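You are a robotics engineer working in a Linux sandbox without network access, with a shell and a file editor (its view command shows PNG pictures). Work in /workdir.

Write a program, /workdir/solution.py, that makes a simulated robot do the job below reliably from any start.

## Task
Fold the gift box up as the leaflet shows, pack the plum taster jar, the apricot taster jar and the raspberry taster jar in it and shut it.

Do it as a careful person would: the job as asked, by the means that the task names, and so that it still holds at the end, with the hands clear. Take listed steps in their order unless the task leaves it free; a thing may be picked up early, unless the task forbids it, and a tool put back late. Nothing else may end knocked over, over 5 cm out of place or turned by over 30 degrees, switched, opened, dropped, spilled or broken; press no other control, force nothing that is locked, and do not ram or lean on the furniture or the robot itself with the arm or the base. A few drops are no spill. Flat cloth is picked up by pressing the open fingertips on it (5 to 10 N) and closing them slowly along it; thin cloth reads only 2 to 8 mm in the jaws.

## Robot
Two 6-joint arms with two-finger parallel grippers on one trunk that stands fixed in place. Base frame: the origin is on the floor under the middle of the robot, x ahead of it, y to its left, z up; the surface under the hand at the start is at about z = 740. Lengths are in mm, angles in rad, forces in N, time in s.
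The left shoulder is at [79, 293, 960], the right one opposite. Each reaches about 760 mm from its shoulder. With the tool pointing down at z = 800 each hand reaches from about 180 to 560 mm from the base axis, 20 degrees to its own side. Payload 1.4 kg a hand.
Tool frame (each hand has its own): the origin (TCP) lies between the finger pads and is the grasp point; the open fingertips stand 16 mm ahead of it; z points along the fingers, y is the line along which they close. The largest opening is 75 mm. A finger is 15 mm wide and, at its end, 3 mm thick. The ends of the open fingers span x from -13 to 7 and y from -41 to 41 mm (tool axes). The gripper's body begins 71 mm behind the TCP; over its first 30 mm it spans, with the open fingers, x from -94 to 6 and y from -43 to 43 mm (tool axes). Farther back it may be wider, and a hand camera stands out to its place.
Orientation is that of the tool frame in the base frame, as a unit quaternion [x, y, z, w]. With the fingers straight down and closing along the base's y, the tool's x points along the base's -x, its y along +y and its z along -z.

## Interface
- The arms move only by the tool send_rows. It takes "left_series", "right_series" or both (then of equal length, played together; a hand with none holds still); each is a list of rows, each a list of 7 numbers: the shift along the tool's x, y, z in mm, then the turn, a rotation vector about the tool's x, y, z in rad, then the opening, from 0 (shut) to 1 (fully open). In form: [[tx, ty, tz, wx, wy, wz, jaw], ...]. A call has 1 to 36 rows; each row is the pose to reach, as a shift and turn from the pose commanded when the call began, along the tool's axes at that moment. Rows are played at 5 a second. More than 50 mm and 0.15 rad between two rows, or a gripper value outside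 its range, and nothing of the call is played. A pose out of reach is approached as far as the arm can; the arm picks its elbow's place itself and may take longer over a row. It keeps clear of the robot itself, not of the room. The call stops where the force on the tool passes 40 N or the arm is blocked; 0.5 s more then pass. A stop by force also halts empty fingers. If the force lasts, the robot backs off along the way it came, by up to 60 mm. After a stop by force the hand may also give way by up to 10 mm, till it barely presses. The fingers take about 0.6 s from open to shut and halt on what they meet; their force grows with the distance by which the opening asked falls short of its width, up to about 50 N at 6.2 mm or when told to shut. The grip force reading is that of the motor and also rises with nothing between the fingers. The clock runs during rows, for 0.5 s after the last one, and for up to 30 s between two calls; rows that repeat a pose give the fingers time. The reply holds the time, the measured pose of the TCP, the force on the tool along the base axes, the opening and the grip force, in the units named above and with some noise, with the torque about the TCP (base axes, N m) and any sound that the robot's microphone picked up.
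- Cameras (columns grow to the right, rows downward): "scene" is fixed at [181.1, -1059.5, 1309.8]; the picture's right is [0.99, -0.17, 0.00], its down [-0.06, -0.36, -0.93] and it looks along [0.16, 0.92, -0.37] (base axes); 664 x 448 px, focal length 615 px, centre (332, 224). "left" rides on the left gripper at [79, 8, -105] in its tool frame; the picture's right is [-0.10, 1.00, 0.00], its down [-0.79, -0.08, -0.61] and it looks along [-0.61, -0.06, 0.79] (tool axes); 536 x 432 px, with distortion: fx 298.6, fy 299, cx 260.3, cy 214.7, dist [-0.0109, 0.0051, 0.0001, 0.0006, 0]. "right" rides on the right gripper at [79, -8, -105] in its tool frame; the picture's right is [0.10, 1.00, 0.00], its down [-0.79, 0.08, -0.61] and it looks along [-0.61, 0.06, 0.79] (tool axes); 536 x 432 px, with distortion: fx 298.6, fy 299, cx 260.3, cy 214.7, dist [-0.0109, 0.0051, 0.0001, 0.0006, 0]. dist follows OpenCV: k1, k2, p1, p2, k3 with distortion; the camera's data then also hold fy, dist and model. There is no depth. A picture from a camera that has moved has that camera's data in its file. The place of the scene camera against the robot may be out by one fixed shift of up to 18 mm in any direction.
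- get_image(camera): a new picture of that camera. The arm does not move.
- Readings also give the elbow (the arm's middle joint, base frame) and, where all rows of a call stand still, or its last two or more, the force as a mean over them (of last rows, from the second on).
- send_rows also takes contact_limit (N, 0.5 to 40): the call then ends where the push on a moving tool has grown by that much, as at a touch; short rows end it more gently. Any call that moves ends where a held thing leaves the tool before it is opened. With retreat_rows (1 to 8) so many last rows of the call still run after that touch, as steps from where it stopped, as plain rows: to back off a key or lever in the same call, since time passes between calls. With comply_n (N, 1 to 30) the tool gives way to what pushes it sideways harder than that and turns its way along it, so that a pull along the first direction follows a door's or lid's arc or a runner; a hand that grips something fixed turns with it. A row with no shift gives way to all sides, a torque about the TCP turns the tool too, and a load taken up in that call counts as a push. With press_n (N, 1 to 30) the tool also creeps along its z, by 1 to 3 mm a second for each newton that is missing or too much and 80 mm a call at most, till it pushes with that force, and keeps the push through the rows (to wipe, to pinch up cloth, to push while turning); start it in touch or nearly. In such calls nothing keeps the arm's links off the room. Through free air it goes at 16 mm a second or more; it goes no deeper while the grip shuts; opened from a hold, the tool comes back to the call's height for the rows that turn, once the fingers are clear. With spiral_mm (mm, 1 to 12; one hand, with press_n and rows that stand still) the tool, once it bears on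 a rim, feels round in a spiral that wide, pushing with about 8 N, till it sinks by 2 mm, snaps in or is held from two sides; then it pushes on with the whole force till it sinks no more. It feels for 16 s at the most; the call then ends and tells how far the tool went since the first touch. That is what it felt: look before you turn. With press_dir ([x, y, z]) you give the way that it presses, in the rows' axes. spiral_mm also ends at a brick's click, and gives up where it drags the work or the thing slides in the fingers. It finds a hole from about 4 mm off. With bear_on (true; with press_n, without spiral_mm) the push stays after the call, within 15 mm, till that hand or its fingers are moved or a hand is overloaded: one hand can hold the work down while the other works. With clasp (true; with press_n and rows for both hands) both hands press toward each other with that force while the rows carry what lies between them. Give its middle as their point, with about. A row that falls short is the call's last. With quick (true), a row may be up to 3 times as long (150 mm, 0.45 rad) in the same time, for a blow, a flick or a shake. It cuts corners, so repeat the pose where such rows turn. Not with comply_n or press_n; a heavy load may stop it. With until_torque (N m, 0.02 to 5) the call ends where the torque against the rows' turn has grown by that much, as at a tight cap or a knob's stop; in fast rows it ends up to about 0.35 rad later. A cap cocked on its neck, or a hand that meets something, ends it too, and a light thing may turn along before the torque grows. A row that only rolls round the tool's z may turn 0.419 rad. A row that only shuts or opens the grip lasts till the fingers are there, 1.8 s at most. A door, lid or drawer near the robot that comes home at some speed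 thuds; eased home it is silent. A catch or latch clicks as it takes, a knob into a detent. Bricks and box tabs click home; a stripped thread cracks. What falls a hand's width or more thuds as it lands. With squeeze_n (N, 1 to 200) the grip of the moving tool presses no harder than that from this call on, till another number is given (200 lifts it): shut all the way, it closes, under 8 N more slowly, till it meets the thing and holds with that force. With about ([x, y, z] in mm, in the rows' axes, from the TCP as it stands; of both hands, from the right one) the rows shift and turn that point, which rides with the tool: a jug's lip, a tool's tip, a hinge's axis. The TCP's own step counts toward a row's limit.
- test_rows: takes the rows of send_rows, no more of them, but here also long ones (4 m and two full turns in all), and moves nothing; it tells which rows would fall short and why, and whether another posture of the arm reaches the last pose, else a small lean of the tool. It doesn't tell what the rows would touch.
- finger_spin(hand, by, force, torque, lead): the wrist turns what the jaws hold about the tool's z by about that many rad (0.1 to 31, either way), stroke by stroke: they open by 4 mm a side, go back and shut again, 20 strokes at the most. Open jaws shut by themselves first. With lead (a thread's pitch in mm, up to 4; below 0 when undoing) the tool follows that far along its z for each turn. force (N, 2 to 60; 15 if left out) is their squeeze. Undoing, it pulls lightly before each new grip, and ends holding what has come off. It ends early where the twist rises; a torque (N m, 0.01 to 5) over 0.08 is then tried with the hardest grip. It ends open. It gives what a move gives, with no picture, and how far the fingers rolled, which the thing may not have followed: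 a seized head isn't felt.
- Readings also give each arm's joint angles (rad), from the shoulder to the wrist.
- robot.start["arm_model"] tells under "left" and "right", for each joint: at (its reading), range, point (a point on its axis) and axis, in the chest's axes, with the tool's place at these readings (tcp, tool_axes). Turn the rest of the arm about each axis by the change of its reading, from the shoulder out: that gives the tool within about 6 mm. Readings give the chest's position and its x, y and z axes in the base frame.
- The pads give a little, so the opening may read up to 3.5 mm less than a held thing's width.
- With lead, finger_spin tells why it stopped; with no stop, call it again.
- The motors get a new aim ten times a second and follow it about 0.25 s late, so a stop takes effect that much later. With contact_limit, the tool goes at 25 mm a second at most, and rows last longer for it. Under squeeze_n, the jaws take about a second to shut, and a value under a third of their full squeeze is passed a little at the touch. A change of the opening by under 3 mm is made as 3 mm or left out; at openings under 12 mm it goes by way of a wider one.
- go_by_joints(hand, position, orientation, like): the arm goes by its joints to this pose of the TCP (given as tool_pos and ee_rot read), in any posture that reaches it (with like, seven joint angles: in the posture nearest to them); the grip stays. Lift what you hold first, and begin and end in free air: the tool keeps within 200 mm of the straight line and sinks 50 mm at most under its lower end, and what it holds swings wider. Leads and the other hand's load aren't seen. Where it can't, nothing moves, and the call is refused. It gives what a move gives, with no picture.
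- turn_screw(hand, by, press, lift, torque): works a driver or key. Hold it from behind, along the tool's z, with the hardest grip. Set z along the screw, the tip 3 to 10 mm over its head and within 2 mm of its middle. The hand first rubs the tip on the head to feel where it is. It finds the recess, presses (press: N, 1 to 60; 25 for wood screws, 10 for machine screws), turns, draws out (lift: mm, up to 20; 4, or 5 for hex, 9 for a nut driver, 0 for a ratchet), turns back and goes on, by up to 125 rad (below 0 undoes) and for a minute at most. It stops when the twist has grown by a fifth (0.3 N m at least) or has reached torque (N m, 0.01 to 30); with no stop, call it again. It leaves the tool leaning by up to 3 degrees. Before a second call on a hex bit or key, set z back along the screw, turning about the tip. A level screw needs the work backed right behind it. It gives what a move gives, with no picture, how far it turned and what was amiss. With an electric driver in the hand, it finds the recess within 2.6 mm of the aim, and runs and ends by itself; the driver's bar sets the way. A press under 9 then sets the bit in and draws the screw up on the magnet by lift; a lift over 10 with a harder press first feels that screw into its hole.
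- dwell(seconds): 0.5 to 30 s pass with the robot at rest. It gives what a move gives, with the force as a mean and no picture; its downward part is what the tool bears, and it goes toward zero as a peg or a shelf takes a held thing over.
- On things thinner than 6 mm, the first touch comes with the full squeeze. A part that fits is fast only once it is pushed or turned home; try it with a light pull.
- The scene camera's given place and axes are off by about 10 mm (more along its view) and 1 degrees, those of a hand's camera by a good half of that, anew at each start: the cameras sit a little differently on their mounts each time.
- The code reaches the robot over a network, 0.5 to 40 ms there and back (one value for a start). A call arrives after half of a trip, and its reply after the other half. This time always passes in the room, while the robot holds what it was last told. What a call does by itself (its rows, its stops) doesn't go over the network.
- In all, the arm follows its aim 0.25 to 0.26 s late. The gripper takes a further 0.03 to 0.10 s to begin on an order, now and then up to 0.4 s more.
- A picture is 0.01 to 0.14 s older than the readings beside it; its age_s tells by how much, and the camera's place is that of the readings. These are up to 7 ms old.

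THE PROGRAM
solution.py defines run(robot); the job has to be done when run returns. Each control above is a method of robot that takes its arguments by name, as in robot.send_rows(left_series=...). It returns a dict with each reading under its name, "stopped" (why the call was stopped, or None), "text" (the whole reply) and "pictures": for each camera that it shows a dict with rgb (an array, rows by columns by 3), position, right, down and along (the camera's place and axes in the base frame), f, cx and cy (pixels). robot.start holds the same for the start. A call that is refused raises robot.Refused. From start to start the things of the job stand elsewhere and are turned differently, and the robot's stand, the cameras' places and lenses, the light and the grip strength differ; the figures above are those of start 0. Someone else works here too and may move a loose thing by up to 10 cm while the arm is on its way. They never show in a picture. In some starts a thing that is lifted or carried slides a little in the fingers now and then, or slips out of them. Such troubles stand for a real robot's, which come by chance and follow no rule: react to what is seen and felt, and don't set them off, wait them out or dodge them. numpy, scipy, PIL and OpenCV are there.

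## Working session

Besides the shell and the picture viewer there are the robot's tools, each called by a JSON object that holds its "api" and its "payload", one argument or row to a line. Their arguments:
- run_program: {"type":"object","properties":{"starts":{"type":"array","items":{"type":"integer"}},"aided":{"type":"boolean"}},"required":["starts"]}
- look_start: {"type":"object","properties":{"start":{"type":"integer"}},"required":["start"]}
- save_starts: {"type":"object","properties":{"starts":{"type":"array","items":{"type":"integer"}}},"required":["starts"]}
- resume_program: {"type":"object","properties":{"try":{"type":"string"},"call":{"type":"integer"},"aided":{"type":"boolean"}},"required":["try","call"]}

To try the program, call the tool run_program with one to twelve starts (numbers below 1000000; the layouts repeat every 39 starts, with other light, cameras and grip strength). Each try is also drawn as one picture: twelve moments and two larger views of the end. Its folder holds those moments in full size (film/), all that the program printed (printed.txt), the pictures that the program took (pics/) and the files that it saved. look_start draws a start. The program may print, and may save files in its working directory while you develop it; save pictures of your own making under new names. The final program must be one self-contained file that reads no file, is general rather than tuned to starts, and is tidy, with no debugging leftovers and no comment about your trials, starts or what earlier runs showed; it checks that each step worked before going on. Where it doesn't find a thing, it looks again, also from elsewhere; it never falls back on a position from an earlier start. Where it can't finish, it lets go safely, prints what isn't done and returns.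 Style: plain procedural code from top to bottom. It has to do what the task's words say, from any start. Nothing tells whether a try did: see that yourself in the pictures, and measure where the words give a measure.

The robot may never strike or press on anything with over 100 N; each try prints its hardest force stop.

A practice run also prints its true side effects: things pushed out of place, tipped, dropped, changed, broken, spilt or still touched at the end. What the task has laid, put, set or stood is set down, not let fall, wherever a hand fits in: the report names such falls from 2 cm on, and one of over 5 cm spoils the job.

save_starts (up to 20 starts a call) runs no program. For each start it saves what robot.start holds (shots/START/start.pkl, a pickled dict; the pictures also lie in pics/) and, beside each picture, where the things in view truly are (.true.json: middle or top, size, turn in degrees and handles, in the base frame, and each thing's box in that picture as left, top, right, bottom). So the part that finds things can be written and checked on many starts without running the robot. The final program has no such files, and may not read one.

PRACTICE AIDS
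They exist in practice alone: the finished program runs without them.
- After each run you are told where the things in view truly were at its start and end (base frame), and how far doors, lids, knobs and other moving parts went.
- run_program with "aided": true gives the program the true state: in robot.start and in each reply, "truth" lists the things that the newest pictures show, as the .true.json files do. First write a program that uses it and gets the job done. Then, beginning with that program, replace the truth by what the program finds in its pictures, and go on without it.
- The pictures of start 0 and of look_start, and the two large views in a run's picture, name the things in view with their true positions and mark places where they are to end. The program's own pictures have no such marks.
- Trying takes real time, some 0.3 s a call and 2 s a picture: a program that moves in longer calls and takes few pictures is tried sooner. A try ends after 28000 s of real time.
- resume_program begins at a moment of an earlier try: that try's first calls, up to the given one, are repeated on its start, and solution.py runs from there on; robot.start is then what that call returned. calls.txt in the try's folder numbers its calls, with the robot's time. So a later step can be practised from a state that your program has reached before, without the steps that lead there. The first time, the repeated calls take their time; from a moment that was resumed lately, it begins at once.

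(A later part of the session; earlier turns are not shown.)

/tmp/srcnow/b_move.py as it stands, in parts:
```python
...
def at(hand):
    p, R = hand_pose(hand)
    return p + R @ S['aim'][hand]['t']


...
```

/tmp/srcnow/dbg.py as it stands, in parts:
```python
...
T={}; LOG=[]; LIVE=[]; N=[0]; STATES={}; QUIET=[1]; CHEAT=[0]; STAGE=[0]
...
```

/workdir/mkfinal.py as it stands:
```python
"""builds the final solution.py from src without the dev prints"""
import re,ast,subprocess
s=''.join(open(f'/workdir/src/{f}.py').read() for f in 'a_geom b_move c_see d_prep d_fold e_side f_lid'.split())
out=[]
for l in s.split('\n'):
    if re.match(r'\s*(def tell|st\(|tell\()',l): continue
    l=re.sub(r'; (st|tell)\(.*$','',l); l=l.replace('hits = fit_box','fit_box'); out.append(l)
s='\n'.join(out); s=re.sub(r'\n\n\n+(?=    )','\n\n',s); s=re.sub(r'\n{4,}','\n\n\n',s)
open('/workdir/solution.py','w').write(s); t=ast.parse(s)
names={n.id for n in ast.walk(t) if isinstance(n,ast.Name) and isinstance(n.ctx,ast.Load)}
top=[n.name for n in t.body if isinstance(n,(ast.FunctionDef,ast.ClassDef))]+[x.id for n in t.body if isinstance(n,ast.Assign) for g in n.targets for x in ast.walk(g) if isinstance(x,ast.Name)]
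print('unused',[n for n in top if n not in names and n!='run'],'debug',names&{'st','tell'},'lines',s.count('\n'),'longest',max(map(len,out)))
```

View /workdir/runs/091_start121/film.png

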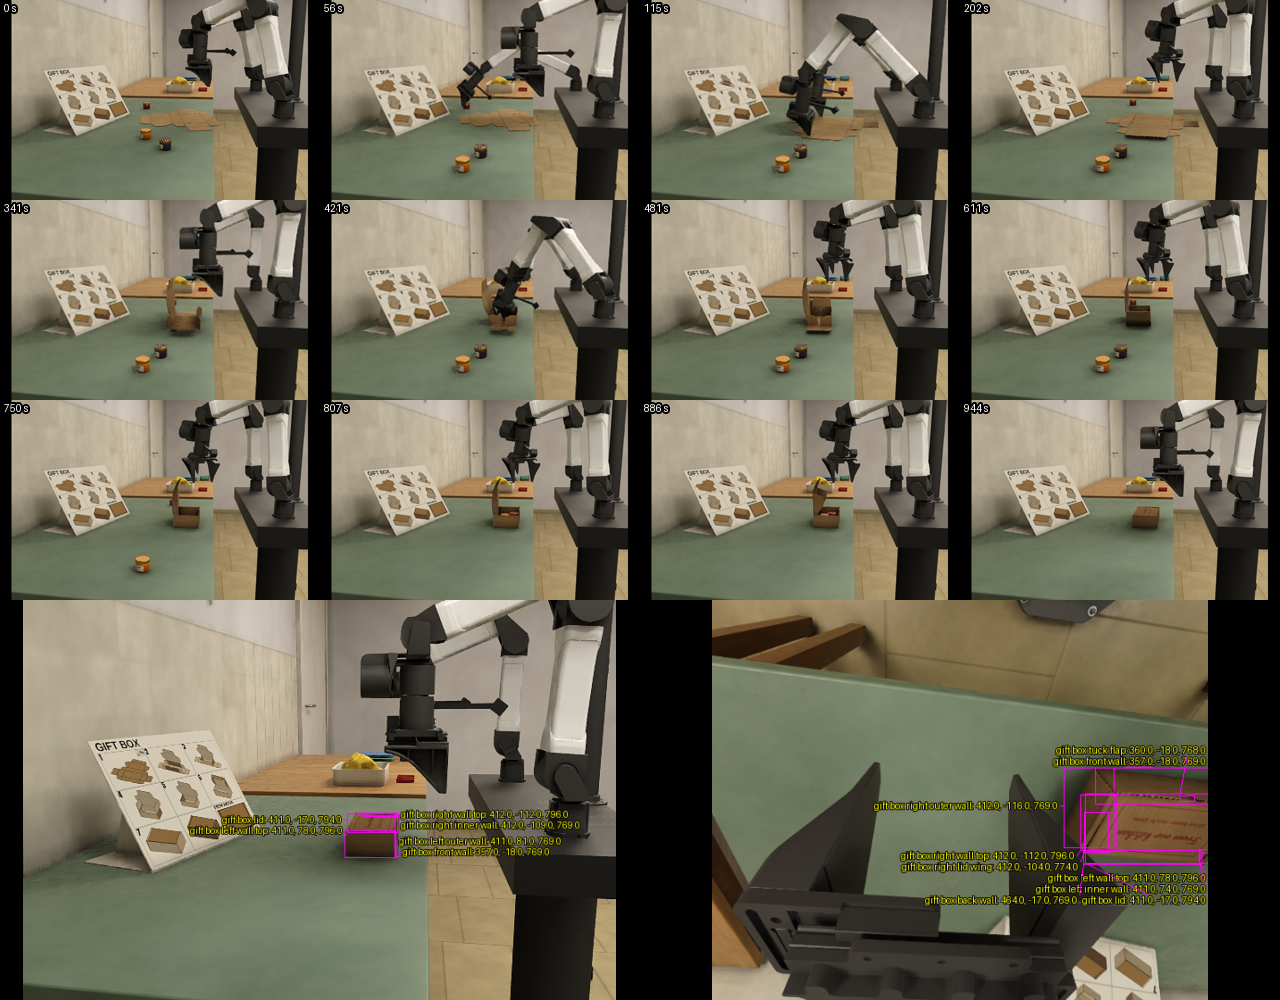

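```bash
cd /workdir; cat > /tmp/t17.py <<'E'
import glob,re
rows=[]
for d in sorted(glob.glob('runs/079_*')+glob.glob('runs/08[0189]_*')+glob.glob('runs/091_*')):
    box=None; cur=None; at={}; halts=[]; n={'l':0,'r':0}; lid={}
    for l in open(d+'/printed.txt'):
        m=re.search(r'box=\[([^\]]*)\]',l)
        if m: box=tuple(int(float(v)) for v in m[1].split())
        if '=== fold_ears' in l: at['ears']=box
        if '=== pack' in l: at['pack']=box; cur=None
        m=re.search(r'> (\w) (raise_side|roll_side|level)',l)
        if m:
            cur=m[1]; at.setdefault(cur,box); n[cur]+=m[2]=='roll_side'
        if cur and ' ! ' in l: halts.append(cur+':'+('blocked' if 'blocked' in l else 'force' if 'force' in l else 'other'))
    if 'l' in at: rows.append((d[5:],at,n,halts))
import numpy as np
for k in ('ears','r','l','pack'):
    A=np.array([r[1][k][:2] for r in rows if k in r[1]]); print(k,np.percentile(A,[0,10,50,90,100],axis=0).T.round().tolist())
for r in rows:
    if r[3] or max(r[2].values())>1 or r[1]['l'][0]>440: print(r)
print(len(rows))
E
python3 /tmp/t17.py; grep -n "box=" runs/091_start121/printed.txt | sed -n '/#1[6-9][0-9]\|#2[0-6][0-9]/p' | cut -c1-170
```

```text
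ears [[402.0, 405.0, 417.0, 421.0, 424.0], [-36.0, -32.0, -10.0, 2.0, 6.0]]
r [[411.0, 418.0, 428.0, 435.0, 453.0], [-39.0, -31.0, -8.0, 7.0, 13.0]]
l [[412.0, 419.0, 429.0, 437.0, 454.0], [-48.0, -32.0, -14.0, 7.0, 11.0]]
pack [[412.0, 420.0, 431.0, 439.0, 455.0], [-49.0, -32.0, -12.0, 7.0, 12.0]]
('079_start20', {'ears': (418, 4, -90), 'r': (431, 11, -89), 'l': (430, 9, -90), 'pack': (431, 10, -91)}, {'l': 1, 'r': 1}, ['r:force'])
('079_start29', {'ears': (419, -34, -90), 'r': (434, -33, -89), 'l': (435, -33, -89), 'pack': (437, -35, -88)}, {'l': 1, 'r': 1}, ['l:force'])
('080_start20', {'ears': (421, 6, -90), 'r': (430, 13, -89), 'l': (430, 11, -91), 'pack': (431, 12, -91)}, {'l': 1, 'r': 1}, ['r:force'])
('081_start40', {'ears': (421, -29, -89), 'r': (453, -16, -86), 'l': (454, -18, -86), 'pack': (455, -19, -86)}, {'l': 1, 'r': 1}, [])
('081_start46', {'ears': (416, -34, -90), 'r': (445, -21, -87), 'l': (446, -22, -87), 'pack': (447, -23, -87)}, {'l': 1, 'r': 1}, [])
('081_start64', {'ears': (414, -10, -90), 'r': (430, -10, -87), 'l': (434, -24, -88), 'pack': (442, -32, -88)}, {'l': 1, 'r': 1}, ['l:force'])
('081_start68', {'ears': (424, -30, -90), 'r': (440, -26, -89), 'l': (441, -27, -89), 'pack': (442, -27, -89)}, {'l': 1, 'r': 1}, [])
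('089_start67', {'ears': (413, -3, -90), 'r': (422, -1, -89), 'l': (426, -15, -88), 'pack': (423, -7, -86)}, {'l': 2, 'r': 1}, ['l:force'])
('091_start115', {'ears': (405, -20, -91), 'r': (420, -14, -89), 'l': (421, -14, -89), 'pack': (423, -14, -89)}, {'l': 2, 'r': 1}, ['l:force'])
('091_start121', {'ears': (420, -32, -89), 'r': (442, -31, -86), 'l': (446, -46, -87), 'pack': (453, -49, -83)}, {'l': 2, 'r': 1}, ['l:blocked', 'l:blocked'])
70
70:#160 seen 507 de[-2.4 4.5 -0.1] lfe+6 | box=[389 -13 -4] front=86 back=84 lfe=-26 rfe=-26
73:#163 gripped l tip[-42 -57 27] err[-2 0 -1] op2 box=[389 -15 -4] front=89
74:#164 turned l tip[-26 23 34] err[10 -8 5] op2 box=[420 -32 -89] tilt=3 ro=3
78:#173 shut l tip[-156 -3 3] err[-6 -3 3] op60 box=[420 -28 -89]
79:#174 rolled l tip[-154 -5 -1] err[-4 -5 -1] op49 box=[420 -30 -89] li=46
80:#179 seen 790 de[-2.6 3 -0.8] lt+3 li-4 | box=[421 -31 -89] li=18
82:#183 shut r tip[155 -4 1] err[5 -4 1] op61 box=[421 -35 -89]
84:#190 seen 775 de[-2.1 3.4 -1.1] lt+3 li-5 rt+3 ri-5 | box=[421 -33 -88]
88:#197 ear l tip[-58 47 22] err[0 6 5] op0 box=[421 -33 -89] back=76 lfe=86 lbe=166 lw=2
91:#205 hold l tip[-56 -11 4] err[-11 -3 4] op0 box=[423 -37 -88]
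94:#214 seen 815 de[-3.2 3.9 -0.9] lfe-6 lt+3 li-5 rfe-6 rt+3 ri-6 | box=[424 -38 -88] rbe=84
96:#217 in r tip[98 -6 48] err[-1 -6 3] op30 box=[431 -36 -88] front=93 back=86
97:#219 in r tip[98 -7 50] err[-1 -7 5] op30 box=[441 -32 -87] back=84
98:#225 seen 798 de[-2.3 2.8 -0.9] lfe-6 lt+4 li-5 rfe-6 rt+3 ri-7 | box=[442 -31 -86]
101:#227 hold l tip[-55 -11 4] err[-10 -3 4] op0 box=[443 -35 -86]
104:#235 seen 807 de[-2.3 3.6 -0.7] lfe-6 lbe+3 lt+4 li-5 rfe-8 rt+6 ri-7 | box=[444 -36 -86] rbe=84 ro=37 rt=1 ri=20
106:#237 hold l tip[-55 -10 4] err[-10 -2 4] op0 box=[445 -40 -86] back=82
107:#239 ridge r tip[90 -7 44] err[7 -5 -9] op33 box=[446 -40 -86] rbe=91 ro=90 rt=88 ri=38
114:#252 seen 824 de[-1.7 2.8 -0.9] lfe-7 lbe+3 lt+4 li-5 rfe-8 rt-11 ri+5 GROSS | box=[445 -41 -86] tuck=14
116:#254 hold l tip[-54 -10 4] err[-9 -2 4] op0 box=[447 -45 -86] lid=-1
118:#262 seen 823 de[-1.8 3.2 -0.3] lfe-7 lbe+4 lt+4 li-5 | box=[446 -46 -87]
```

```bash
cd /workdir; python3 mkfinal.py; cmp solution.py bak/final090.py && echo identical; grep -nE "open\(|pickle|truth|import |print\(" solution.py
```

```text
unused [] debug set() lines 1668 longest 152
identical
6:import functools
7:import itertools
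8:import re
10:import cv2
11:import numpy as np
12:from scipy.spatial.transform import Rotation
1663:        print('The box is out of sight.')
1666:        print('A move could not be made.', trouble)
1668:    print('Not done: ' + ', '.join(name for _, name in left_to_do) if left_to_do else 'The box is folded, packed and shut.')
```

{"api": "run_program", "payload": {
  "starts": [124,125,126,127,128,129,130,131,132,133,134,135],
  "aided": false
}}

```text
start 124: the program ran to its end; ended at 867 s after 422 calls; force stops 0; side effects: none; picture: runs/092_start124/film.png
truly, at the start (base frame, mm): gift box middle [335.0, 66.0, 741.0], turned -89.0 degrees; plum taster jar middle [453.0, 370.0, 758.0], turned 124.0 degrees; gift box inside top [339.0, 66.0, 743.0], turned -89.0 degrees; apricot taster jar middle [570.0, 417.0, 758.0], turned -39.0 degrees; raspberry taster jar middle [465.0, -207.0, 758.0], turned -98.0 degrees; gift box right front ear middle [256.0, -53.0, 741.0], turned to -0.0 degrees (shut 90.0, open 0.0); gift box left inner wall middle [333.0, 254.0, 741.0], turned to 0.0 degrees (shut 90.0, open 0.0); gift box right outer wall middle [336.0, -60.0, 741.0], turned to -0.0 degrees (shut 90.0, open 0.0); gift box left wall top middle [333.0, 223.0, 741.0], turned to 0.0 degrees (shut 90.0, open 0.0); gift box right wall top middle [337.0, -90.0, 741.0], turned to 0.0 degrees (shut 90.0, open 0.0); gift box left outer wall middle [333.0, 192.0, 741.0], turned to -0.0 degrees (shut 90.0, open 0.0); gift box right inner wall middle [337.0, -121.0, 741.0], turned to 0.0 degrees (shut 90.0, open 0.0); gift box front wall middle [254.0, 65.0, 741.0], turned to -0.0 degrees (shut 90.0, open 0.0); gift box left back ear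 middle [414.0, 186.0, 741.0], turned to 0.0 degrees (shut 90.0, open 0.0); gift box left front ear middle [253.0, 184.0, 741.0], turned to -0.0 degrees (shut 90.0, open 0.0); gift box right back ear middle [416.0, -51.0, 741.0], turned to 0.0 degrees (shut 90.0, open 0.0)
truly, at the end (base frame, mm): gift box right wall top middle [406.0, -110.0, 796.0], turned to 93.2 degrees (shut 90.0, open 0.0); gift box right outer wall middle [406.0, -113.0, 769.0], turned to 89.5 degrees (shut 90.0, open 0.0); gift box right lid wing middle [407.0, -102.0, 775.0], turned to 89.7 degrees (shut 90.0, open 0.0); gift box right inner wall middle [406.0, -106.0, 769.0], turned to 86.1 degrees (shut 90.0, open 0.0); gift box left wall top middle [406.0, 81.0, 796.0], turned to 93.7 degrees (shut 90.0, open 0.0); gift box left outer wall middle [406.0, 84.0, 769.0], turned to 89.5 degrees (shut 90.0, open 0.0); gift box left lid wing middle [406.0, 73.0, 775.0], turned to 89.8 degrees (shut 90.0, open 0.0); gift box front wall middle [352.0, -15.0, 769.0], turned to 89.2 degrees (shut 90.0, open 0.0); gift box tuck flap middle [355.0, -15.0, 769.0], turned to 88.9 degrees (shut 90.0, open 0.0); gift box lid middle [407.0, -15.0, 795.0], turned to 90.7 degrees (shut 90.0, open 0.0); gift box back wall middle [460.0, -15.0, 769.0], turned to 91.2 degrees (shut 90.0, open 0.0)
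truly, parts that move: gift box right front ear turns from 90 (shut) to 0 (open) degrees: -0 at the start, -37.6 to 167.8 on the way, 89.5 at the end; gift box left inner wall turns from 90 (shut) to 0 (open) degrees: 0 at the start, -0.1 to 108.7 on the way, 85.6 at the end; gift box right outer wall turns from 90 (shut) to 0 (open) degrees: -0 at the start, -0.2 to 90.8 on the way, 89.5 at the end; gift box left wall top turns from 90 (shut) to 0 (open) degrees: 0 at the start, -0.1 to 98.9 on the way, 93.7 at the end; gift box right wall top turns from 90 (shut) to 0 (open) degrees: 0 at the start, 0 to 95 on the way, 93.2 at the end; gift box left outer wall turns from 90 (shut) to 0 (open) degrees: -0 at the start, -0.1 to 90.3 on the way, 89.5 at the end; gift box right inner wall turns from 90 (shut) to 0 (open) degrees: 0 at the start, 0 to 111.6 on the way, 86.1 at the end; gift box front wall turns from 90 (shut) to 0 (open) degrees: -0 at the start, -0 to 151.7 on the way, 89.2 at the end
The box is folded, packed and shut.

start 125: the program ran to its end; ended at 864 s after 421 calls; force stops 0; side effects: none; picture: runs/092_start125/film.png
truly, at the start (base frame, mm): gift box middle [519.0, -67.0, 741.0], turned 15.0 degrees; plum taster jar middle [348.0, 143.0, 758.0], turned 87.0 degrees; gift box inside top [518.0, -63.0, 743.0], turned 15.0 degrees; apricot taster jar middle [376.0, 395.0, 758.0], turned -153.0 degrees; raspberry taster jar middle [509.0, -373.0, 758.0], turned -38.0 degrees; gift box left lid wing middle [374.0, 63.0, 741.0], turned to 0.0 degrees (shut 90.0, open 0.0); gift box left back ear middle [384.0, -20.0, 741.0], turned to 0.0 degrees (shut 90.0, open 0.0); gift box tuck flap middle [457.0, 163.0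, 741.0], turned to -0.0 degrees (shut 90.0, open 0.0); gift box left inner wall middle [338.0, -115.0, 741.0], turned to 0.0 degrees (shut 90.0, open 0.0); gift box lid middle [477.0, 89.0, 741.0], turned to -0.0 degrees (shut 90.0, open 0.0); gift box left wall top middle [367.0, -107.0, 741.0], turned to 0.0 degrees (shut 90.0, open 0.0); gift box left outer wall middle [397.0, -99.0, 741.0], turned to -0.0 degrees (shut 90.0, open 0.0); gift box left front ear middle [425.0, -175.0, 741.0], turned to -0.0 degrees (shut 90.0, open 0.0); gift box back wall middle [498.0, 12.0, 741.0], turned to -0.0 degrees (shut 90.0, open 0.0); gift box right lid wing middle [580.0, 118.0, 741.0], turned to 0.0 degrees (shut 90.0, open 0.0); gift box front wall middle [540.0, -145.0, 741.0], turned to 0.0 degrees (shut 90.0, open 0.0)
truly, at the end (base frame, mm): gift box right wall top middle [417.0, -112.0, 796.0], turned to 94.1 degrees (shut 90.0, open 0.0); gift box right outer wall middle [417.0, -115.0, 769.0], turned to 89.5 degrees (shut 90.0, open 0.0); gift box right inner wall middle [417.0, -108.0, 769.0], turned to 85.1 degrees (shut 90.0, open 0.0); gift box right lid wing middle [418.0, -103.0, 774.0], turned to 89.8 degrees (shut 90.0, open 0.0); gift box left wall top middle [417.0, 79.0, 796.0], turned to 94.4 degrees (shut 90.0, open 0.0); gift box left outer wall middle [417.0, 82.0, 769.0], turned to 89.5 degrees (shut 90.0, open 0.0); gift box left inner wall middle [417.0, 75.0, 769.0], turned to 84.8 degrees (shut 90.0, open 0.0); gift box left lid wing middle [417.0, 71.0, 774.0], turned to 90.2 degrees (shut 90.0, open 0.0); gift box front wall middle [363.0, -17.0, 769.0], turned to 89.1 degrees (shut 90.0, open 0.0); gift box tuck flap middle [366.0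, -17.0, 768.0], turned to 88.4 degrees (shut 90.0, open 0.0); gift box lid middle [417.0, -16.0, 794.0], turned to 91.2 degrees (shut 90.0, open 0.0); gift box back wall middle [471.0, -16.0, 769.0], turned to 91.3 degrees (shut 90.0, open 0.0)
truly, parts that move: gift box left lid wing turns from 90 (shut) to 0 (open) degrees: 0 at the start, 0 to 171.9 on the way, 90.2 at the end; gift box left back ear turns from 90 (shut) to 0 (open) degrees: 0 at the start, -28.7 to 165.1 on the way, 89.5 at the end; gift box tuck flap turns from 90 (shut) to 0 (open) degrees: -0 at the start, -0 to 127.6 on the way, 88.4 at the end; gift box left inner wall turns from 90 (shut) to 0 (open) degrees: 0 at the start, 0 to 107.5 on the way, 84.8 at the end; gift box lid turns from 90 (shut) to 0 (open) degrees: -0 at the start, -5.8 to 91.2 on the way, 91.2 at the end; gift box left wall top turns from 90 (shut) to 0 (open) degrees: 0 at the start, 0 to 99 on the way, 94.4 at the end; gift box left outer wall turns from 90 (shut) to 0 (open) degrees: -0 at the start, -0.2 to 90.4 on the way, 89.5 at the end; gift box left front ear turns from 90 (shut) to 0 (open) degrees: -0 at the start, -36.7 to 169.3 on the way, 89.5 at the end
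The box is folded, packed and shut.

start 126: the program ran to its end; ended at 883 s after 420 calls; force stops 0; side effects: none; picture: runs/092_start126/film.png
truly, at the start (base frame, mm): gift box middle [428.0, -73.0, 741.0], turned -88.0 degrees; plum taster jar middle [388.0, 314.0, 758.0], turned -90.0 degrees; gift box inside top [432.0, -73.0, 743.0], turned -88.0 degrees; apricot taster jar middle [622.0, 114.0, 758.0], turned -164.0 degrees; raspberry taster jar middle [583.0, -256.0, 758.0], turned -119.0 degrees; gift box front wall middle [347.0, -75.0, 741.0], turned to 0.0 degrees (shut 90.0, open 0.0); gift box right front ear middle [351.0, -194.0, 741.0], turned to -0.0 degrees (shut 90.0, open 0.0); gift box right outer wall middle [432.0, -199.0, 741.0], turned to -0.0 degrees (shut 90.0, open 0.0); gift box left front ear middle [344.0, 43.0, 741.0], turned to -0.0 degrees (shut 90.0, open 0.0); gift box right wall top middle [432.0, -230.0, 741.0], turned to 0.0 degrees (shut 90.0, open 0.0); gift box right inner wall middle [433.0, -260.0, 741.0], turned to 0.0 degrees (shut 90.0, open 0.0); gift box left outer wall middle [424.0, 53.0, 741.0], turned to -0.0 degrees (shut 90.0, open 0.0); gift box back wall middle [509.0, -71.0, 741.0], turned to -0.0 degrees (shut 90.0, open 0.0); gift box left wall top middle [423.0, 84.0, 741.0], turned to 0.0 degrees (shut 90.0, open 0.0); gift box left inner wall middle [422.0, 114.0, 741.0], turned to 0.0 degrees (shut 90.0, open 0.0); gift box right back ear middle [511.0, -189.0, 741.0], turned to 0.0 degrees (shut 90.0, open 0.0)
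truly, at the end (base frame, mm): gift box right wall top middle [413.0, -104.0, 796.0], turned to 93.3 degrees (shut 90.0, open 0.0); gift box right outer wall middle [413.0, -108.0, 769.0], turned to 89.5 degrees (shut 90.0, open 0.0); gift box right inner wall middle [413.0, -100.0, 769.0], turned to 86.0 degrees (shut 90.0, open 0.0); gift box left wall top middle [410.0, 86.0, 796.0], turned to 93.4 degrees (shut 90.0, open 0.0); gift box right lid wing middle [413.0, -96.0, 774.0], turned to 89.7 degrees (shut 90.0, open 0.0); gift box left outer wall middle [410.0, 89.0, 769.0], turned to 89.5 degrees (shut 90.0, open 0.0); gift box left lid wing middle [411.0, 78.0, 774.0], turned to 89.8 degrees (shut 90.0, open 0.0); gift box front wall middle [357.0, -10.0, 769.0], turned to 89.1 degrees (shut 90.0, open 0.0); gift box tuck flap middle [360.0, -10.0, 768.0], turned to 88.4 degrees (shut 90.0, open 0.0); gift box lid middle [412.0, -9.0, 794.0], turned to 91.2 degrees (shut 90.0, open 0.0); gift box back wall middle [465.0, -8.0, 769.0], turned to 91.3 degrees (shut 90.0, open 0.0)
truly, parts that move: gift box front wall turns from 90 (shut) to 0 (open) degrees: 0 at the start, 0 to 151.3 on the way, 89.1 at the end; gift box right front ear turns from 90 (shut) to 0 (open) degrees: -0 at the start, -36.2 to 168.1 on the way, 89.4 at the end; gift box right outer wall turns from 90 (shut) to 0 (open) degrees: -0 at the start, -0.2 to 90.6 on the way, 89.5 at the end; gift box left front ear turns from 90 (shut) to 0 (open) degrees: -0 at the start, -36.2 to 169.2 on the way, 89.5 at the end; gift box right wall top turns from 90 (shut) to 0 (open) degrees: 0 at the start, 0 to 95 on the way, 93.3 at the end; gift box right inner wall turns from 90 (shut)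 to 0 (open) degrees: 0 at the start, -0.1 to 111.7 on the way, 86 at the end; gift box left outer wall turns from 90 (shut) to 0 (open) degrees: -0 at the start, -0.3 to 90.4 on the way, 89.5 at the end; gift box back wall turns from 90 (shut) to 0 (open) degrees: -0 at the start, -0.2 to 148.9 on the way, 91.3 at the end
The box is folded, packed and shut.

start 127: the program ran to its end; ended at 873 s after 431 calls; force stops 0; side effects: none; picture: runs/092_start127/film.png
truly, at the start (base frame, mm): gift box middle [369.0, -13.0, 741.0], turned -93.0 degrees; plum taster jar middle [291.0, 211.0, 758.0], turned 40.0 degrees; gift box inside top [373.0, -13.0, 743.0], turned -93.0 degrees; apricot taster jar middle [475.0, 266.0, 758.0], turned 54.0 degrees; raspberry taster jar middle [398.0, -356.0, 758.0], turned 122.0 degrees; gift box right wall top middle [360.0, -169.0, 741.0], turned to 0.0 degrees (shut 90.0, open 0.0); gift box right inner wall middle [358.0, -199.0, 741.0], turned to 0.0 degrees (shut 90.0, open 0.0); gift box left inner wall middle [381.0, 174.0, 741.0], turned to 0.0 degrees (shut 90.0, open 0.0); gift box right outer wall middle [362.0, -138.0, 741.0], turned to -0.0 degrees (shut 90.0, open 0.0); gift box left wall top middle [379.0, 144.0, 741.0], turned to 0.0 degrees (shut 90.0, open 0.0); gift box left outer wall middle [377.0, 113.0, 741.0], turned to -0.0 degrees (shut 90.0, open 0.0); gift box right back ear middle [442.0, -136.0, 741.0], turned to 0.0 degrees (shut 90.0, open 0.0); gift box right front ear middle [282.0, -126.0, 741.0], turned to -0.0 degrees (shut 90.0, open 0.0); gift box left front ear middle [297.0, 111.0, 741.0], turned to -0.0 degrees (shut 90.0, open 0.0); gift box left back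 ear middle [457.0, 101.0, 741.0], turned to 0.0 degrees (shut 90.0, open 0.0); gift box right lid wing middle [525.0, -129.0, 741.0], turned to 0.0 degrees (shut 90.0, open 0.0)
truly, at the end (base frame, mm): gift box right wall top middle [415.0, -111.0, 796.0], turned to 94.2 degrees (shut 90.0, open 0.0); gift box right outer wall middle [415.0, -114.0, 769.0], turned to 89.5 degrees (shut 90.0, open 0.0); gift box right inner wall middle [415.0, -107.0, 769.0], turned to 85.0 degrees (shut 90.0, open 0.0); gift box right lid wing middle [416.0, -103.0, 774.0], turned to 89.7 degrees (shut 90.0, open 0.0); gift box left wall top middle [417.0, 80.0, 796.0], turned to 94.4 degrees (shut 90.0, open 0.0); gift box left outer wall middle [417.0, 83.0, 769.0], turned to 89.5 degrees (shut 90.0, open 0.0); gift box left lid wing middle [417.0, 72.0, 774.0], turned to 89.9 degrees (shut 90.0, open 0.0); gift box front wall middle [362.0, -15.0, 769.0], turned to 89.1 degrees (shut 90.0, open 0.0); gift box tuck flap middle [365.0, -15.0, 768.0], turned to 88.4 degrees (shut 90.0, open 0.0); gift box lid middle [416.0, -15.0, 794.0], turned to 91.2 degrees (shut 90.0, open 0.0); gift box back wall middle [470.0, -16.0, 769.0], turned to 91.3 degrees (shut 90.0, open 0.0)
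truly, parts that move: gift box right wall top turns from 90 (shut) to 0 (open) degrees: 0 at the start, 0 to 94.9 on the way, 94.2 at the end; gift box right inner wall turns from 90 (shut) to 0 (open) degrees: 0 at the start, 0 to 110 on the way, 85 at the end; gift box left inner wall turns from 90 (shut) to 0 (open) degrees: 0 at the start, -0.4 to 111.1 on the way, 84.9 at the end; gift box right outer wall turns from 90 (shut) to 0 (open) degrees: -0 at the start, -0.2 to 90.8 on the way, 89.5 at the end; gift box left wall top turns from 90 (shut) to 0 (open) degrees: 0 at the start, 0 to 99.1 on the way, 94.4 at the end; gift box left outer wall turns from 90 (shut) to 0 (open) degrees: -0 at the start, -0.2 to 90.4 on the way, 89.5 at the end; gift box right back ear turns from 90 (shut) to 0 (open) degrees: 0 at the start, -24.9 to 160.3 on the way, 89.5 at the end; gift box right front ear turns from 90 (shut) to 0 (open) degrees: -0 at the start, -38.7 to 170.9 on the way, 89.5 at the end
The box is folded, packed and shut.

start 128: the program ran to its end; ended at 938 s after 468 calls; force stops 1, the hardest at 40 N; side effects: none; picture: runs/092_start128/film.png
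truly, at the start (base frame, mm): gift box middle [385.0, 103.0, 741.0], turned 63.0 degrees; plum taster jar middle [352.0, 360.0, 758.0], turned 180.0 degrees; gift box inside top [381.0, 105.0, 743.0], turned 63.0 degrees; apricot taster jar middle [446.0, 369.0, 758.0], turned 5.0 degrees; raspberry taster jar middle [352.0, -202.0, 758.0], turned -145.0 degrees; gift box left back ear middle [260.0, 33.0, 741.0], turned to 0.0 degrees (shut 90.0, open 0.0); gift box left wall top middle [315.0, -38.0, 741.0], turned to 0.0 degrees (shut 90.0, open 0.0); gift box left outer wall middle [329.0, -10.0, 741.0], turned to -0.0 degrees (shut 90.0, open 0.0); gift box left inner wall middle [301.0, -65.0, 741.0], turned to 0.0 degrees (shut 90.0, open 0.0); gift box right lid wing middle [288.0, 271.0, 741.0], turned to 0.0 degrees (shut 90.0, open 0.0); gift box right back ear middle [366.0, 245.0, 741.0], turned to 0.0 degrees (shut 90.0, open 0.0); gift box left lid wing middle [192.0, 79.0, 741.0], turned to 0.0 degrees (shut 90.0, open 0.0); gift box left front ear middle [404.0, -39.0, 741.0], turned to -0.0 degrees (shut 90.0, open 0.0); gift box right inner wall middle [469.0, 270.0, 741.0], turned to 0.0 degrees (shut 90.0, open 0.0); gift box back wall middle [312.0, 139.0, 741.0], turned to -0.0 degrees (shut 90.0, open 0.0); gift box right wall top middle [455.0, 243.0, 741.0], turned to 0.0 degrees (shut 90.0, open 0.0)
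truly, at the end (base frame, mm): gift box right wall top middle [410.0, -105.0, 796.0], turned to 93.0 degrees (shut 90.0, open 0.0); gift box right outer wall middle [410.0, -108.0, 769.0], turned to 89.5 degrees (shut 90.0, open 0.0); gift box left wall top middle [411.0, 86.0, 796.0], turned to 94.4 degrees (shut 90.0, open 0.0); gift box right inner wall middle [410.0, -101.0, 769.0], turned to 86.2 degrees (shut 90.0, open 0.0); gift box right lid wing middle [410.0, -97.0, 774.0], turned to 90.0 degrees (shut 90.0, open 0.0); gift box left outer wall middle [411.0, 89.0, 769.0], turned to 89.5 degrees (shut 90.0, open 0.0); gift box left lid wing middle [411.0, 77.0, 774.0], turned to 89.5 degrees (shut 90.0, open 0.0); gift box front wall middle [356.0, -9.0, 769.0], turned to 89.1 degrees (shut 90.0, open 0.0); gift box tuck flap middle [359.0, -9.0, 768.0], turned to 88.4 degrees (shut 90.0, open 0.0); gift box lid middle [411.0, -10.0, 794.0], turned to 91.1 degrees (shut 90.0, open 0.0); gift box back wall middle [464.0, -10.0, 769.0], turned to 91.4 degrees (shut 90.0, open 0.0)
truly, parts that move: gift box left back ear turns from 90 (shut) to 0 (open) degrees: 0 at the start, -28.9 to 162.7 on the way, 89.5 at the end; gift box left wall top turns from 90 (shut) to 0 (open) degrees: 0 at the start, -0.5 to 98.9 on the way, 94.4 at the end; gift box left outer wall turns from 90 (shut) to 0 (open) degrees: -0 at the start, -0.2 to 90.4 on the way, 89.5 at the end; gift box left inner wall turns from 90 (shut) to 0 (open) degrees: 0 at the start, 0 to 107.3 on the way, 84.8 at the end; gift box right lid wing turns from 90 (shut) to 0 (open) degrees: 0 at the start, 0 to 172 on the way, 90 at the end; gift box right back ear turns from 90 (shut) to 0 (open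) degrees: 0 at the start, -28.9 to 164.9 on the way, 89.5 at the end; gift box left lid wing turns from 90 (shut) to 0 (open) degrees: 0 at the start, -0.6 to 172 on the way, 89.5 at the end; gift box left front ear turns from 90 (shut) to 0 (open) degrees: -0 at the start, -35.9 to 169.4 on the way, 89.5 at the end
The box is folded, packed and shut.

start 129: the program ran to its end; ended at 803 s after 391 calls; force stops 0; side effects: none; picture: runs/092_start129/film.png
truly, at the start (base frame, mm): gift box middle [565.0, -59.0, 741.0], turned 115.0 degrees; plum taster jar middle [461.0, 290.0, 758.0], turned -110.0 degrees; gift box inside top [562.0, -61.0, 743.0], turned 115.0 degrees; apricot taster jar middle [370.0, 122.0, 758.0], turned -99.0 degrees; raspberry taster jar middle [526.0, -329.0, 758.0], turned -25.0 degrees; gift box tuck flap middle [349.0, -159.0, 741.0], turned to -0.0 degrees (shut 90.0, open 0.0); gift box right lid wing middle [373.0, -30.0, 741.0], turned to 0.0 degrees (shut 90.0, open 0.0); gift box lid middle [419.0, -127.0, 741.0], turned to -0.0 degrees (shut 90.0, open 0.0); gift box back wall middle [491.0, -94.0, 741.0], turned to -0.0 degrees (shut 90.0, open 0.0); gift box right back ear middle [443.0, 15.0, 741.0], turned to 0.0 degrees (shut 90.0, open 0.0); gift box left lid wing middle [463.0, -225.0, 741.0], turned to 0.0 degrees (shut 90.0, open 0.0); gift box right inner wall middle [487.0, 111.0, 741.0], turned to 0.0 degrees (shut 90.0, open 0.0); gift box left back ear middle [542.0, -201.0, 741.0], turned to 0.0 degrees (shut 90.0, open 0.0); gift box right wall top middle [499.0, 83.0, 741.0], turned to 0.0 degrees (shut 90.0, open 0.0); gift box right outer wall middle [512.0, 55.0, 741.0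], turned to -0.0 degrees (shut 90.0, open 0.0); gift box left outer wall middle [618.0, -174.0, 741.0], turned to -0.0 degrees (shut 90.0, open 0.0)
truly, at the end (base frame, mm): gift box left wall top middle [431.0, 103.0, 796.0], turned to 93.8 degrees (shut 90.0, open 0.0); gift box right wall top middle [425.0, -88.0, 796.0], turned to 93.4 degrees (shut 90.0, open 0.0); gift box left outer wall middle [431.0, 106.0, 769.0], turned to 89.5 degrees (shut 90.0, open 0.0); gift box left inner wall middle [430.0, 99.0, 769.0], turned to 85.5 degrees (shut 90.0, open 0.0); gift box left lid wing middle [431.0, 95.0, 774.0], turned to 89.7 degrees (shut 90.0, open 0.0); gift box right outer wall middle [425.0, -91.0, 769.0], turned to 89.5 degrees (shut 90.0, open 0.0); gift box right inner wall middle [425.0, -84.0, 769.0], turned to 85.9 degrees (shut 90.0, open 0.0); gift box right lid wing middle [426.0, -79.0, 774.0], turned to 89.8 degrees (shut 90.0, open 0.0); gift box front wall middle [373.0, 9.0, 769.0], turned to 89.1 degrees (shut 90.0, open 0.0); gift box tuck flap middle [376.0, 9.0, 768.0], turned to 88.4 degrees (shut 90.0, open 0.0); gift box lid middle [428.0, 8.0, 794.0], turned to 91.2 degrees (shut 90.0, open 0.0); gift box back wall middle [481.0, 6.0, 769.0], turned to 91.3 degrees (shut 90.0, open 0.0)
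truly, parts that move: gift box tuck flap turns from 90 (shut) to 0 (open) degrees: -0 at the start, -0.1 to 129.7 on the way, 88.4 at the end; gift box right lid wing turns from 90 (shut) to 0 (open) degrees: 0 at the start, -4.4 to 172 on the way, 89.8 at the end; gift box lid turns from 90 (shut) to 0 (open) degrees: -0 at the start, -5.4 to 91.2 on the way, 91.2 at the end; gift box back wall turns from 90 (shut) to 0 (open) degrees: -0 at the start, -0.1 to 150 on the way, 91.3 at the end; gift box right back ear turns from 90 (shut) to 0 (open) degrees: 0 at the start, -29.2 to 163 on the way, 89.5 at the end; gift box left lid wing turns from 90 (shut) to 0 (open) degrees: 0 at the start, -0.6 to 171.9 on the way, 89.7 at the end; gift box right inner wall turns from 90 (shut) to 0 (open) degrees: 0 at the start, 0 to 110.8 on the way, 85.9 at the end; gift box left back ear turns from 90 (shut) to 0 (open) degrees: 0 at the start, -29.2 to 164 on the way, 89.5 at the end
The box is folded, packed and shut.

start 130: the program ran to its end; ended at 792 s after 380 calls; force stops 0; side effects: none; picture: runs/092_start130/film.png
truly, at the start (base frame, mm): gift box middle [435.0, -146.0, 741.0], turned 109.0 degrees; plum taster jar middle [462.0, 177.0, 758.0], turned -95.0 degrees; gift box inside top [431.0, -147.0, 743.0], turned 109.0 degrees; apricot taster jar middle [533.0, 252.0, 758.0], turned -120.0 degrees; raspberry taster jar middle [390.0, -498.0, 758.0], turned 41.0 degrees; gift box left lid wing middle [316.0, -300.0, 741.0], turned to 0.0 degrees (shut 90.0, open 0.0); gift box lid middle [282.0, -198.0, 741.0], turned to -0.0 degrees (shut 90.0, open 0.0); gift box right inner wall middle [374.0, 31.0, 741.0], turned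 to 0.0 degrees (shut 90.0, open 0.0); gift box back wall middle [358.0, -172.0, 741.0], turned to -0.0 degrees (shut 90.0, open 0.0); gift box right wall top middle [384.0, 3.0, 741.0], turned to 0.0 degrees (shut 90.0, open 0.0); gift box tuck flap middle [210.0, -223.0, 741.0], turned to -0.0 degrees (shut 90.0, open 0.0); gift box left back ear middle [398.0, -284.0, 741.0], turned to 0.0 degrees (shut 90.0, open 0.0); gift box right outer wall middle [394.0, -27.0, 741.0], turned to -0.0 degrees (shut 90.0, open 0.0); gift box right back ear middle [321.0, -60.0, 741.0], turned to 0.0 degrees (shut 90.0, open 0.0); gift box right lid wing middle [247.0, -97.0, 741.0], turned to 0.0 degrees (shut 90.0, open 0.0); gift box right front ear middle [472.0, -8.0, 741.0], turned to -0.0 degrees (shut 90.0, open 0.0)
truly, at the end (base frame, mm): gift box left wall top middle [434.0, 109.0, 796.0], turned to 93.4 degrees (shut 90.0, open 0.0); gift box right wall top middle [427.0, -81.0, 796.0], turned to 93.9 degrees (shut 90.0, open 0.0); gift box left outer wall middle [434.0, 113.0, 769.0], turned to 89.5 degrees (shut 90.0, open 0.0); gift box left lid wing middle [434.0, 101.0, 774.0], turned to 89.8 degrees (shut 90.0, open 0.0); gift box right outer wall middle [427.0, -84.0, 769.0], turned to 89.5 degrees (shut 90.0, open 0.0); gift box right inner wall middle [427.0, -77.0, 769.0], turned to 85.3 degrees (shut 90.0, open 0.0); gift box right lid wing middle [428.0, -73.0, 774.0], turned to 90.2 degrees (shut 90.0, open 0.0); gift box front wall middle [376.0, 16.0, 769.0], turned to 89.2 degrees (shut 90.0, open 0.0); gift box tuck flap middle [379.0, 16.0, 768.0], turned to 88.5 degrees (shut 90.0, open 0.0); gift box lid middle [431.0, 14.0, 794.0], turned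 to 91.1 degrees (shut 90.0, open 0.0); gift box back wall middle [484.0, 12.0, 769.0], turned to 91.2 degrees (shut 90.0, open 0.0)
truly, parts that move: gift box left lid wing turns from 90 (shut) to 0 (open) degrees: 0 at the start, 0 to 172 on the way, 89.8 at the end; gift box lid turns from 90 (shut) to 0 (open) degrees: -0 at the start, -6.6 to 91.2 on the way, 91.1 at the end; gift box right inner wall turns from 90 (shut) to 0 (open) degrees: 0 at the start, 0 to 110.6 on the way, 85.3 at the end; gift box back wall turns from 90 (shut) to 0 (open) degrees: -0 at the start, -0 to 150.4 on the way, 91.2 at the end; gift box right wall top turns from 90 (shut) to 0 (open) degrees: 0 at the start, 0 to 96 on the way, 93.9 at the end; gift box tuck flap turns from 90 (shut) to 0 (open) degrees: -0 at the start, -0 to 130.8 on the way, 88.5 at the end; gift box left back ear turns from 90 (shut) to 0 (open) degrees: 0 at the start, -30.8 to 161.4 on the way, 89.5 at the end; gift box right outer wall turns from 90 (shut) to 0 (open) degrees: -0 at the start, -0.2 to 90.6 on the way, 89.5 at the end
The box is folded, packed and shut.

start 131: the program ran to its end; ended at 817 s after 386 calls; force stops 0; side effects: none; picture: runs/092_start131/film.png
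truly, at the start (base frame, mm): gift box middle [452.0, 108.0, 741.0], turned 33.0 degrees; plum taster jar middle [437.0, 495.0, 758.0], turned 97.0 degrees; gift box inside top [450.0, 111.0, 743.0], turned 33.0 degrees; apricot taster jar middle [659.0, 343.0, 758.0], turned -78.0 degrees; raspberry taster jar middle [436.0, -190.0, 758.0], turned -112.0 degrees; gift box lid middle [364.0, 242.0, 741.0], turned to -0.0 degrees (shut 90.0, open 0.0); gift box left inner wall middle [296.0, 5.0, 741.0], turned to 0.0 degrees (shut 90.0, open 0.0); gift box tuck flap middle [322.0, 306.0, 741.0], turned to -0.0 degrees (shut 90.0, open 0.0); gift box left lid wing middle [274.0, 184.0, 741.0], turned to 0.0 degrees (shut 90.0, open 0.0); gift box left wall top middle [322.0, 21.0, 741.0], turned to 0.0 degrees (shut 90.0, open 0.0); gift box back wall middle [407.0, 176.0, 741.0], turned to -0.0 degrees (shut 90.0, open 0.0); gift box left outer wall middle [347.0, 38.0, 741.0], turned to -0.0 degrees (shut 90.0, open 0.0); gift box left front ear middle [398.0, -25.0, 741.0], turned to -0.0 degrees (shut 90.0, open 0.0); gift box left back ear middle [309.0, 109.0, 741.0], turned to 0.0 degrees (shut 90.0, open 0.0); gift box right lid wing middle [452.0, 302.0, 741.0], turned to 0.0 degrees (shut 90.0, open 0.0); gift box right back ear middle [507.0, 240.0, 741.0], turned to 0.0 degrees (shut 90.0, open 0.0)
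truly, at the end (base frame, mm): gift box right wall top middle [418.0, -108.0, 796.0], turned to 94.1 degrees (shut 90.0, open 0.0); gift box right outer wall middle [418.0, -111.0, 769.0], turned to 89.5 degrees (shut 90.0, open 0.0); gift box right inner wall middle [418.0, -104.0, 769.0], turned to 85.1 degrees (shut 90.0, open 0.0); gift box right lid wing middle [419.0, -99.0, 774.0], turned to 89.8 degrees (shut 90.0, open 0.0); gift box left wall top middle [417.0, 83.0, 796.0], turned to 94.4 degrees (shut 90.0, open 0.0); gift box left outer wall middle [417.0, 86.0, 769.0], turned to 89.5 degrees (shut 90.0, open 0.0); gift box left inner wall middle [417.0, 79.0, 769.0], turned to 84.9 degrees (shut 90.0, open 0.0); gift box left lid wing middle [417.0, 75.0, 774.0], turned to 90.0 degrees (shut 90.0, open 0.0); gift box front wall middle [363.0, -13.0, 769.0], turned to 89.1 degrees (shut 90.0, open 0.0); gift box tuck flap middle [366.0, -13.0, 768.0], turned to 88.3 degrees (shut 90.0, open 0.0); gift box lid middle [418.0, -12.0, 794.0], turned to 91.2 degrees (shut 90.0, open 0.0); gift box back wall middle [471.0, -12.0, 769.0], turned to 91.3 degrees (shut 90.0, open 0.0)
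truly, parts that move: gift box lid turns from 90 (shut) to 0 (open) degrees: -0 at the start, -5.5 to 91.2 on the way, 91.2 at the end; gift box left inner wall turns from 90 (shut) to 0 (open) degrees: 0 at the start, -0.2 to 110.3 on the way, 84.9 at the end; gift box tuck flap turns from 90 (shut) to 0 (open) degrees: -0 at the start, -0 to 130.6 on the way, 88.3 at the end; gift box left lid wing turns from 90 (shut) to 0 (open) degrees: 0 at the start, 0 to 172 on the way, 90 at the end; gift box left wall top turns from 90 (shut) to 0 (open) degrees: 0 at the start, 0 to 99.1 on the way, 94.4 at the end; gift box back wall turns from 90 (shut) to 0 (open) degrees: -0 at the start, -0.1 to 149.8 on the way, 91.3 at the end; gift box left outer wall turns from 90 (shut) to 0 (open) degrees: -0 at the start, -0.2 to 90.4 on the way, 89.5 at the end; gift box left front ear turns from 90 (shut) to 0 (open) degrees: -0 at the start, -29.7 to 167.3 on the way, 89.5 at the end
The box is folded, packed and shut.

start 132: the program ran to its end; ended at 897 s after 440 calls; force stops 2, the hardest at 40 N; side effects: none; picture: runs/092_start132/film.png
truly, at the start (base frame, mm): gift box middle [335.0, -58.0, 741.0], turned -102.0 degrees; plum taster jar middle [459.0, 230.0, 758.0], turned 95.0 degrees; gift box inside top [338.0, -59.0, 743.0], turned -102.0 degrees; apricot taster jar middle [273.0, 214.0, 758.0], turned 108.0 degrees; raspberry taster jar middle [384.0, -344.0, 758.0], turned -129.0 degrees; gift box left front ear middle [281.0, 75.0, 741.0], turned to -0.0 degrees (shut 90.0, open 0.0); gift box left wall top middle [368.0, 95.0, 741.0], turned to 0.0 degrees (shut 90.0, open 0.0); gift box left inner wall middle [374.0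, 125.0, 741.0], turned to 0.0 degrees (shut 90.0, open 0.0); gift box left outer wall middle [361.0, 65.0, 741.0], turned to -0.0 degrees (shut 90.0, open 0.0); gift box right outer wall middle [308.0, -181.0, 741.0], turned to -0.0 degrees (shut 90.0, open 0.0); gift box right wall top middle [301.0, -212.0, 741.0], turned to 0.0 degrees (shut 90.0, open 0.0); gift box right front ear middle [231.0, -157.0, 741.0], turned to -0.0 degrees (shut 90.0, open 0.0); gift box left back ear middle [438.0, 41.0, 741.0], turned to 0.0 degrees (shut 90.0, open 0.0); gift box right inner wall middle [295.0, -241.0, 741.0], turned to 0.0 degrees (shut 90.0, open 0.0); gift box right back ear middle [388.0, -191.0, 741.0], turned to 0.0 degrees (shut 90.0, open 0.0); gift box front wall middle [255.0, -41.0, 741.0], turned to 0.0 degrees (shut 90.0, open 0.0)
truly, at the end (base frame, mm): gift box right wall top middle [452.0, -108.0, 796.0], turned to 93.4 degrees (shut 90.0, open 0.0); gift box left wall top middle [438.0, 82.0, 796.0], turned to 94.4 degrees (shut 90.0, open 0.0); gift box right outer wall middle [452.0, -111.0, 769.0], turned to 89.5 degrees (shut 90.0, open 0.0); gift box right inner wall middle [452.0, -104.0, 769.0], turned to 85.9 degrees (shut 90.0, open 0.0); gift box left outer wall middle [438.0, 85.0, 769.0], turned to 89.5 degrees (shut 90.0, open 0.0); gift box left inner wall middle [438.0, 78.0, 769.0], turned to 84.9 degrees (shut 90.0, open 0.0); gift box left lid wing middle [439.0, 74.0, 774.0], turned to 90.3 degrees (shut 90.0, open 0.0); gift box front wall middle [391.0, -17.0, 769.0], turned to 89.2 degrees (shut 90.0, open 0.0); gift box tuck flap middle [394.0, -17.0, 768.0], turned to 88.4 degrees (shut 90.0, open 0.0); gift box lid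 middle [445.0, -13.0, 794.0], turned to 91.1 degrees (shut 90.0, open 0.0); gift box back wall middle [498.0, -9.0, 769.0], turned to 91.3 degrees (shut 90.0, open 0.0)
truly, parts that move: gift box left front ear turns from 90 (shut) to 0 (open) degrees: -0 at the start, -34 to 168.3 on the way, 89.5 at the end; gift box left wall top turns from 90 (shut) to 0 (open) degrees: 0 at the start, 0 to 98.1 on the way, 94.4 at the end; gift box left inner wall turns from 90 (shut) to 0 (open) degrees: 0 at the start, 0 to 111.7 on the way, 84.9 at the end; gift box left outer wall turns from 90 (shut) to 0 (open) degrees: -0 at the start, -0.2 to 90.4 on the way, 89.5 at the end; gift box right outer wall turns from 90 (shut) to 0 (open) degrees: -0 at the start, -0.1 to 90.5 on the way, 89.5 at the end; gift box right wall top turns from 90 (shut) to 0 (open) degrees: 0 at the start, 0 to 95 on the way, 93.4 at the end; gift box right front ear turns from 90 (shut) to 0 (open) degrees: -0 at the start, -34 to 171.9 on the way, 89.5 at the end; gift box left back ear turns from 90 (shut) to 0 (open) degrees: 0 at the start, -27.5 to 160 on the way, 89.5 at the end
The box is folded, packed and shut.

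start 133: the program ran to its end; ended at 858 s after 415 calls; force stops 0; side effects: none; picture: runs/092_start133/film.png
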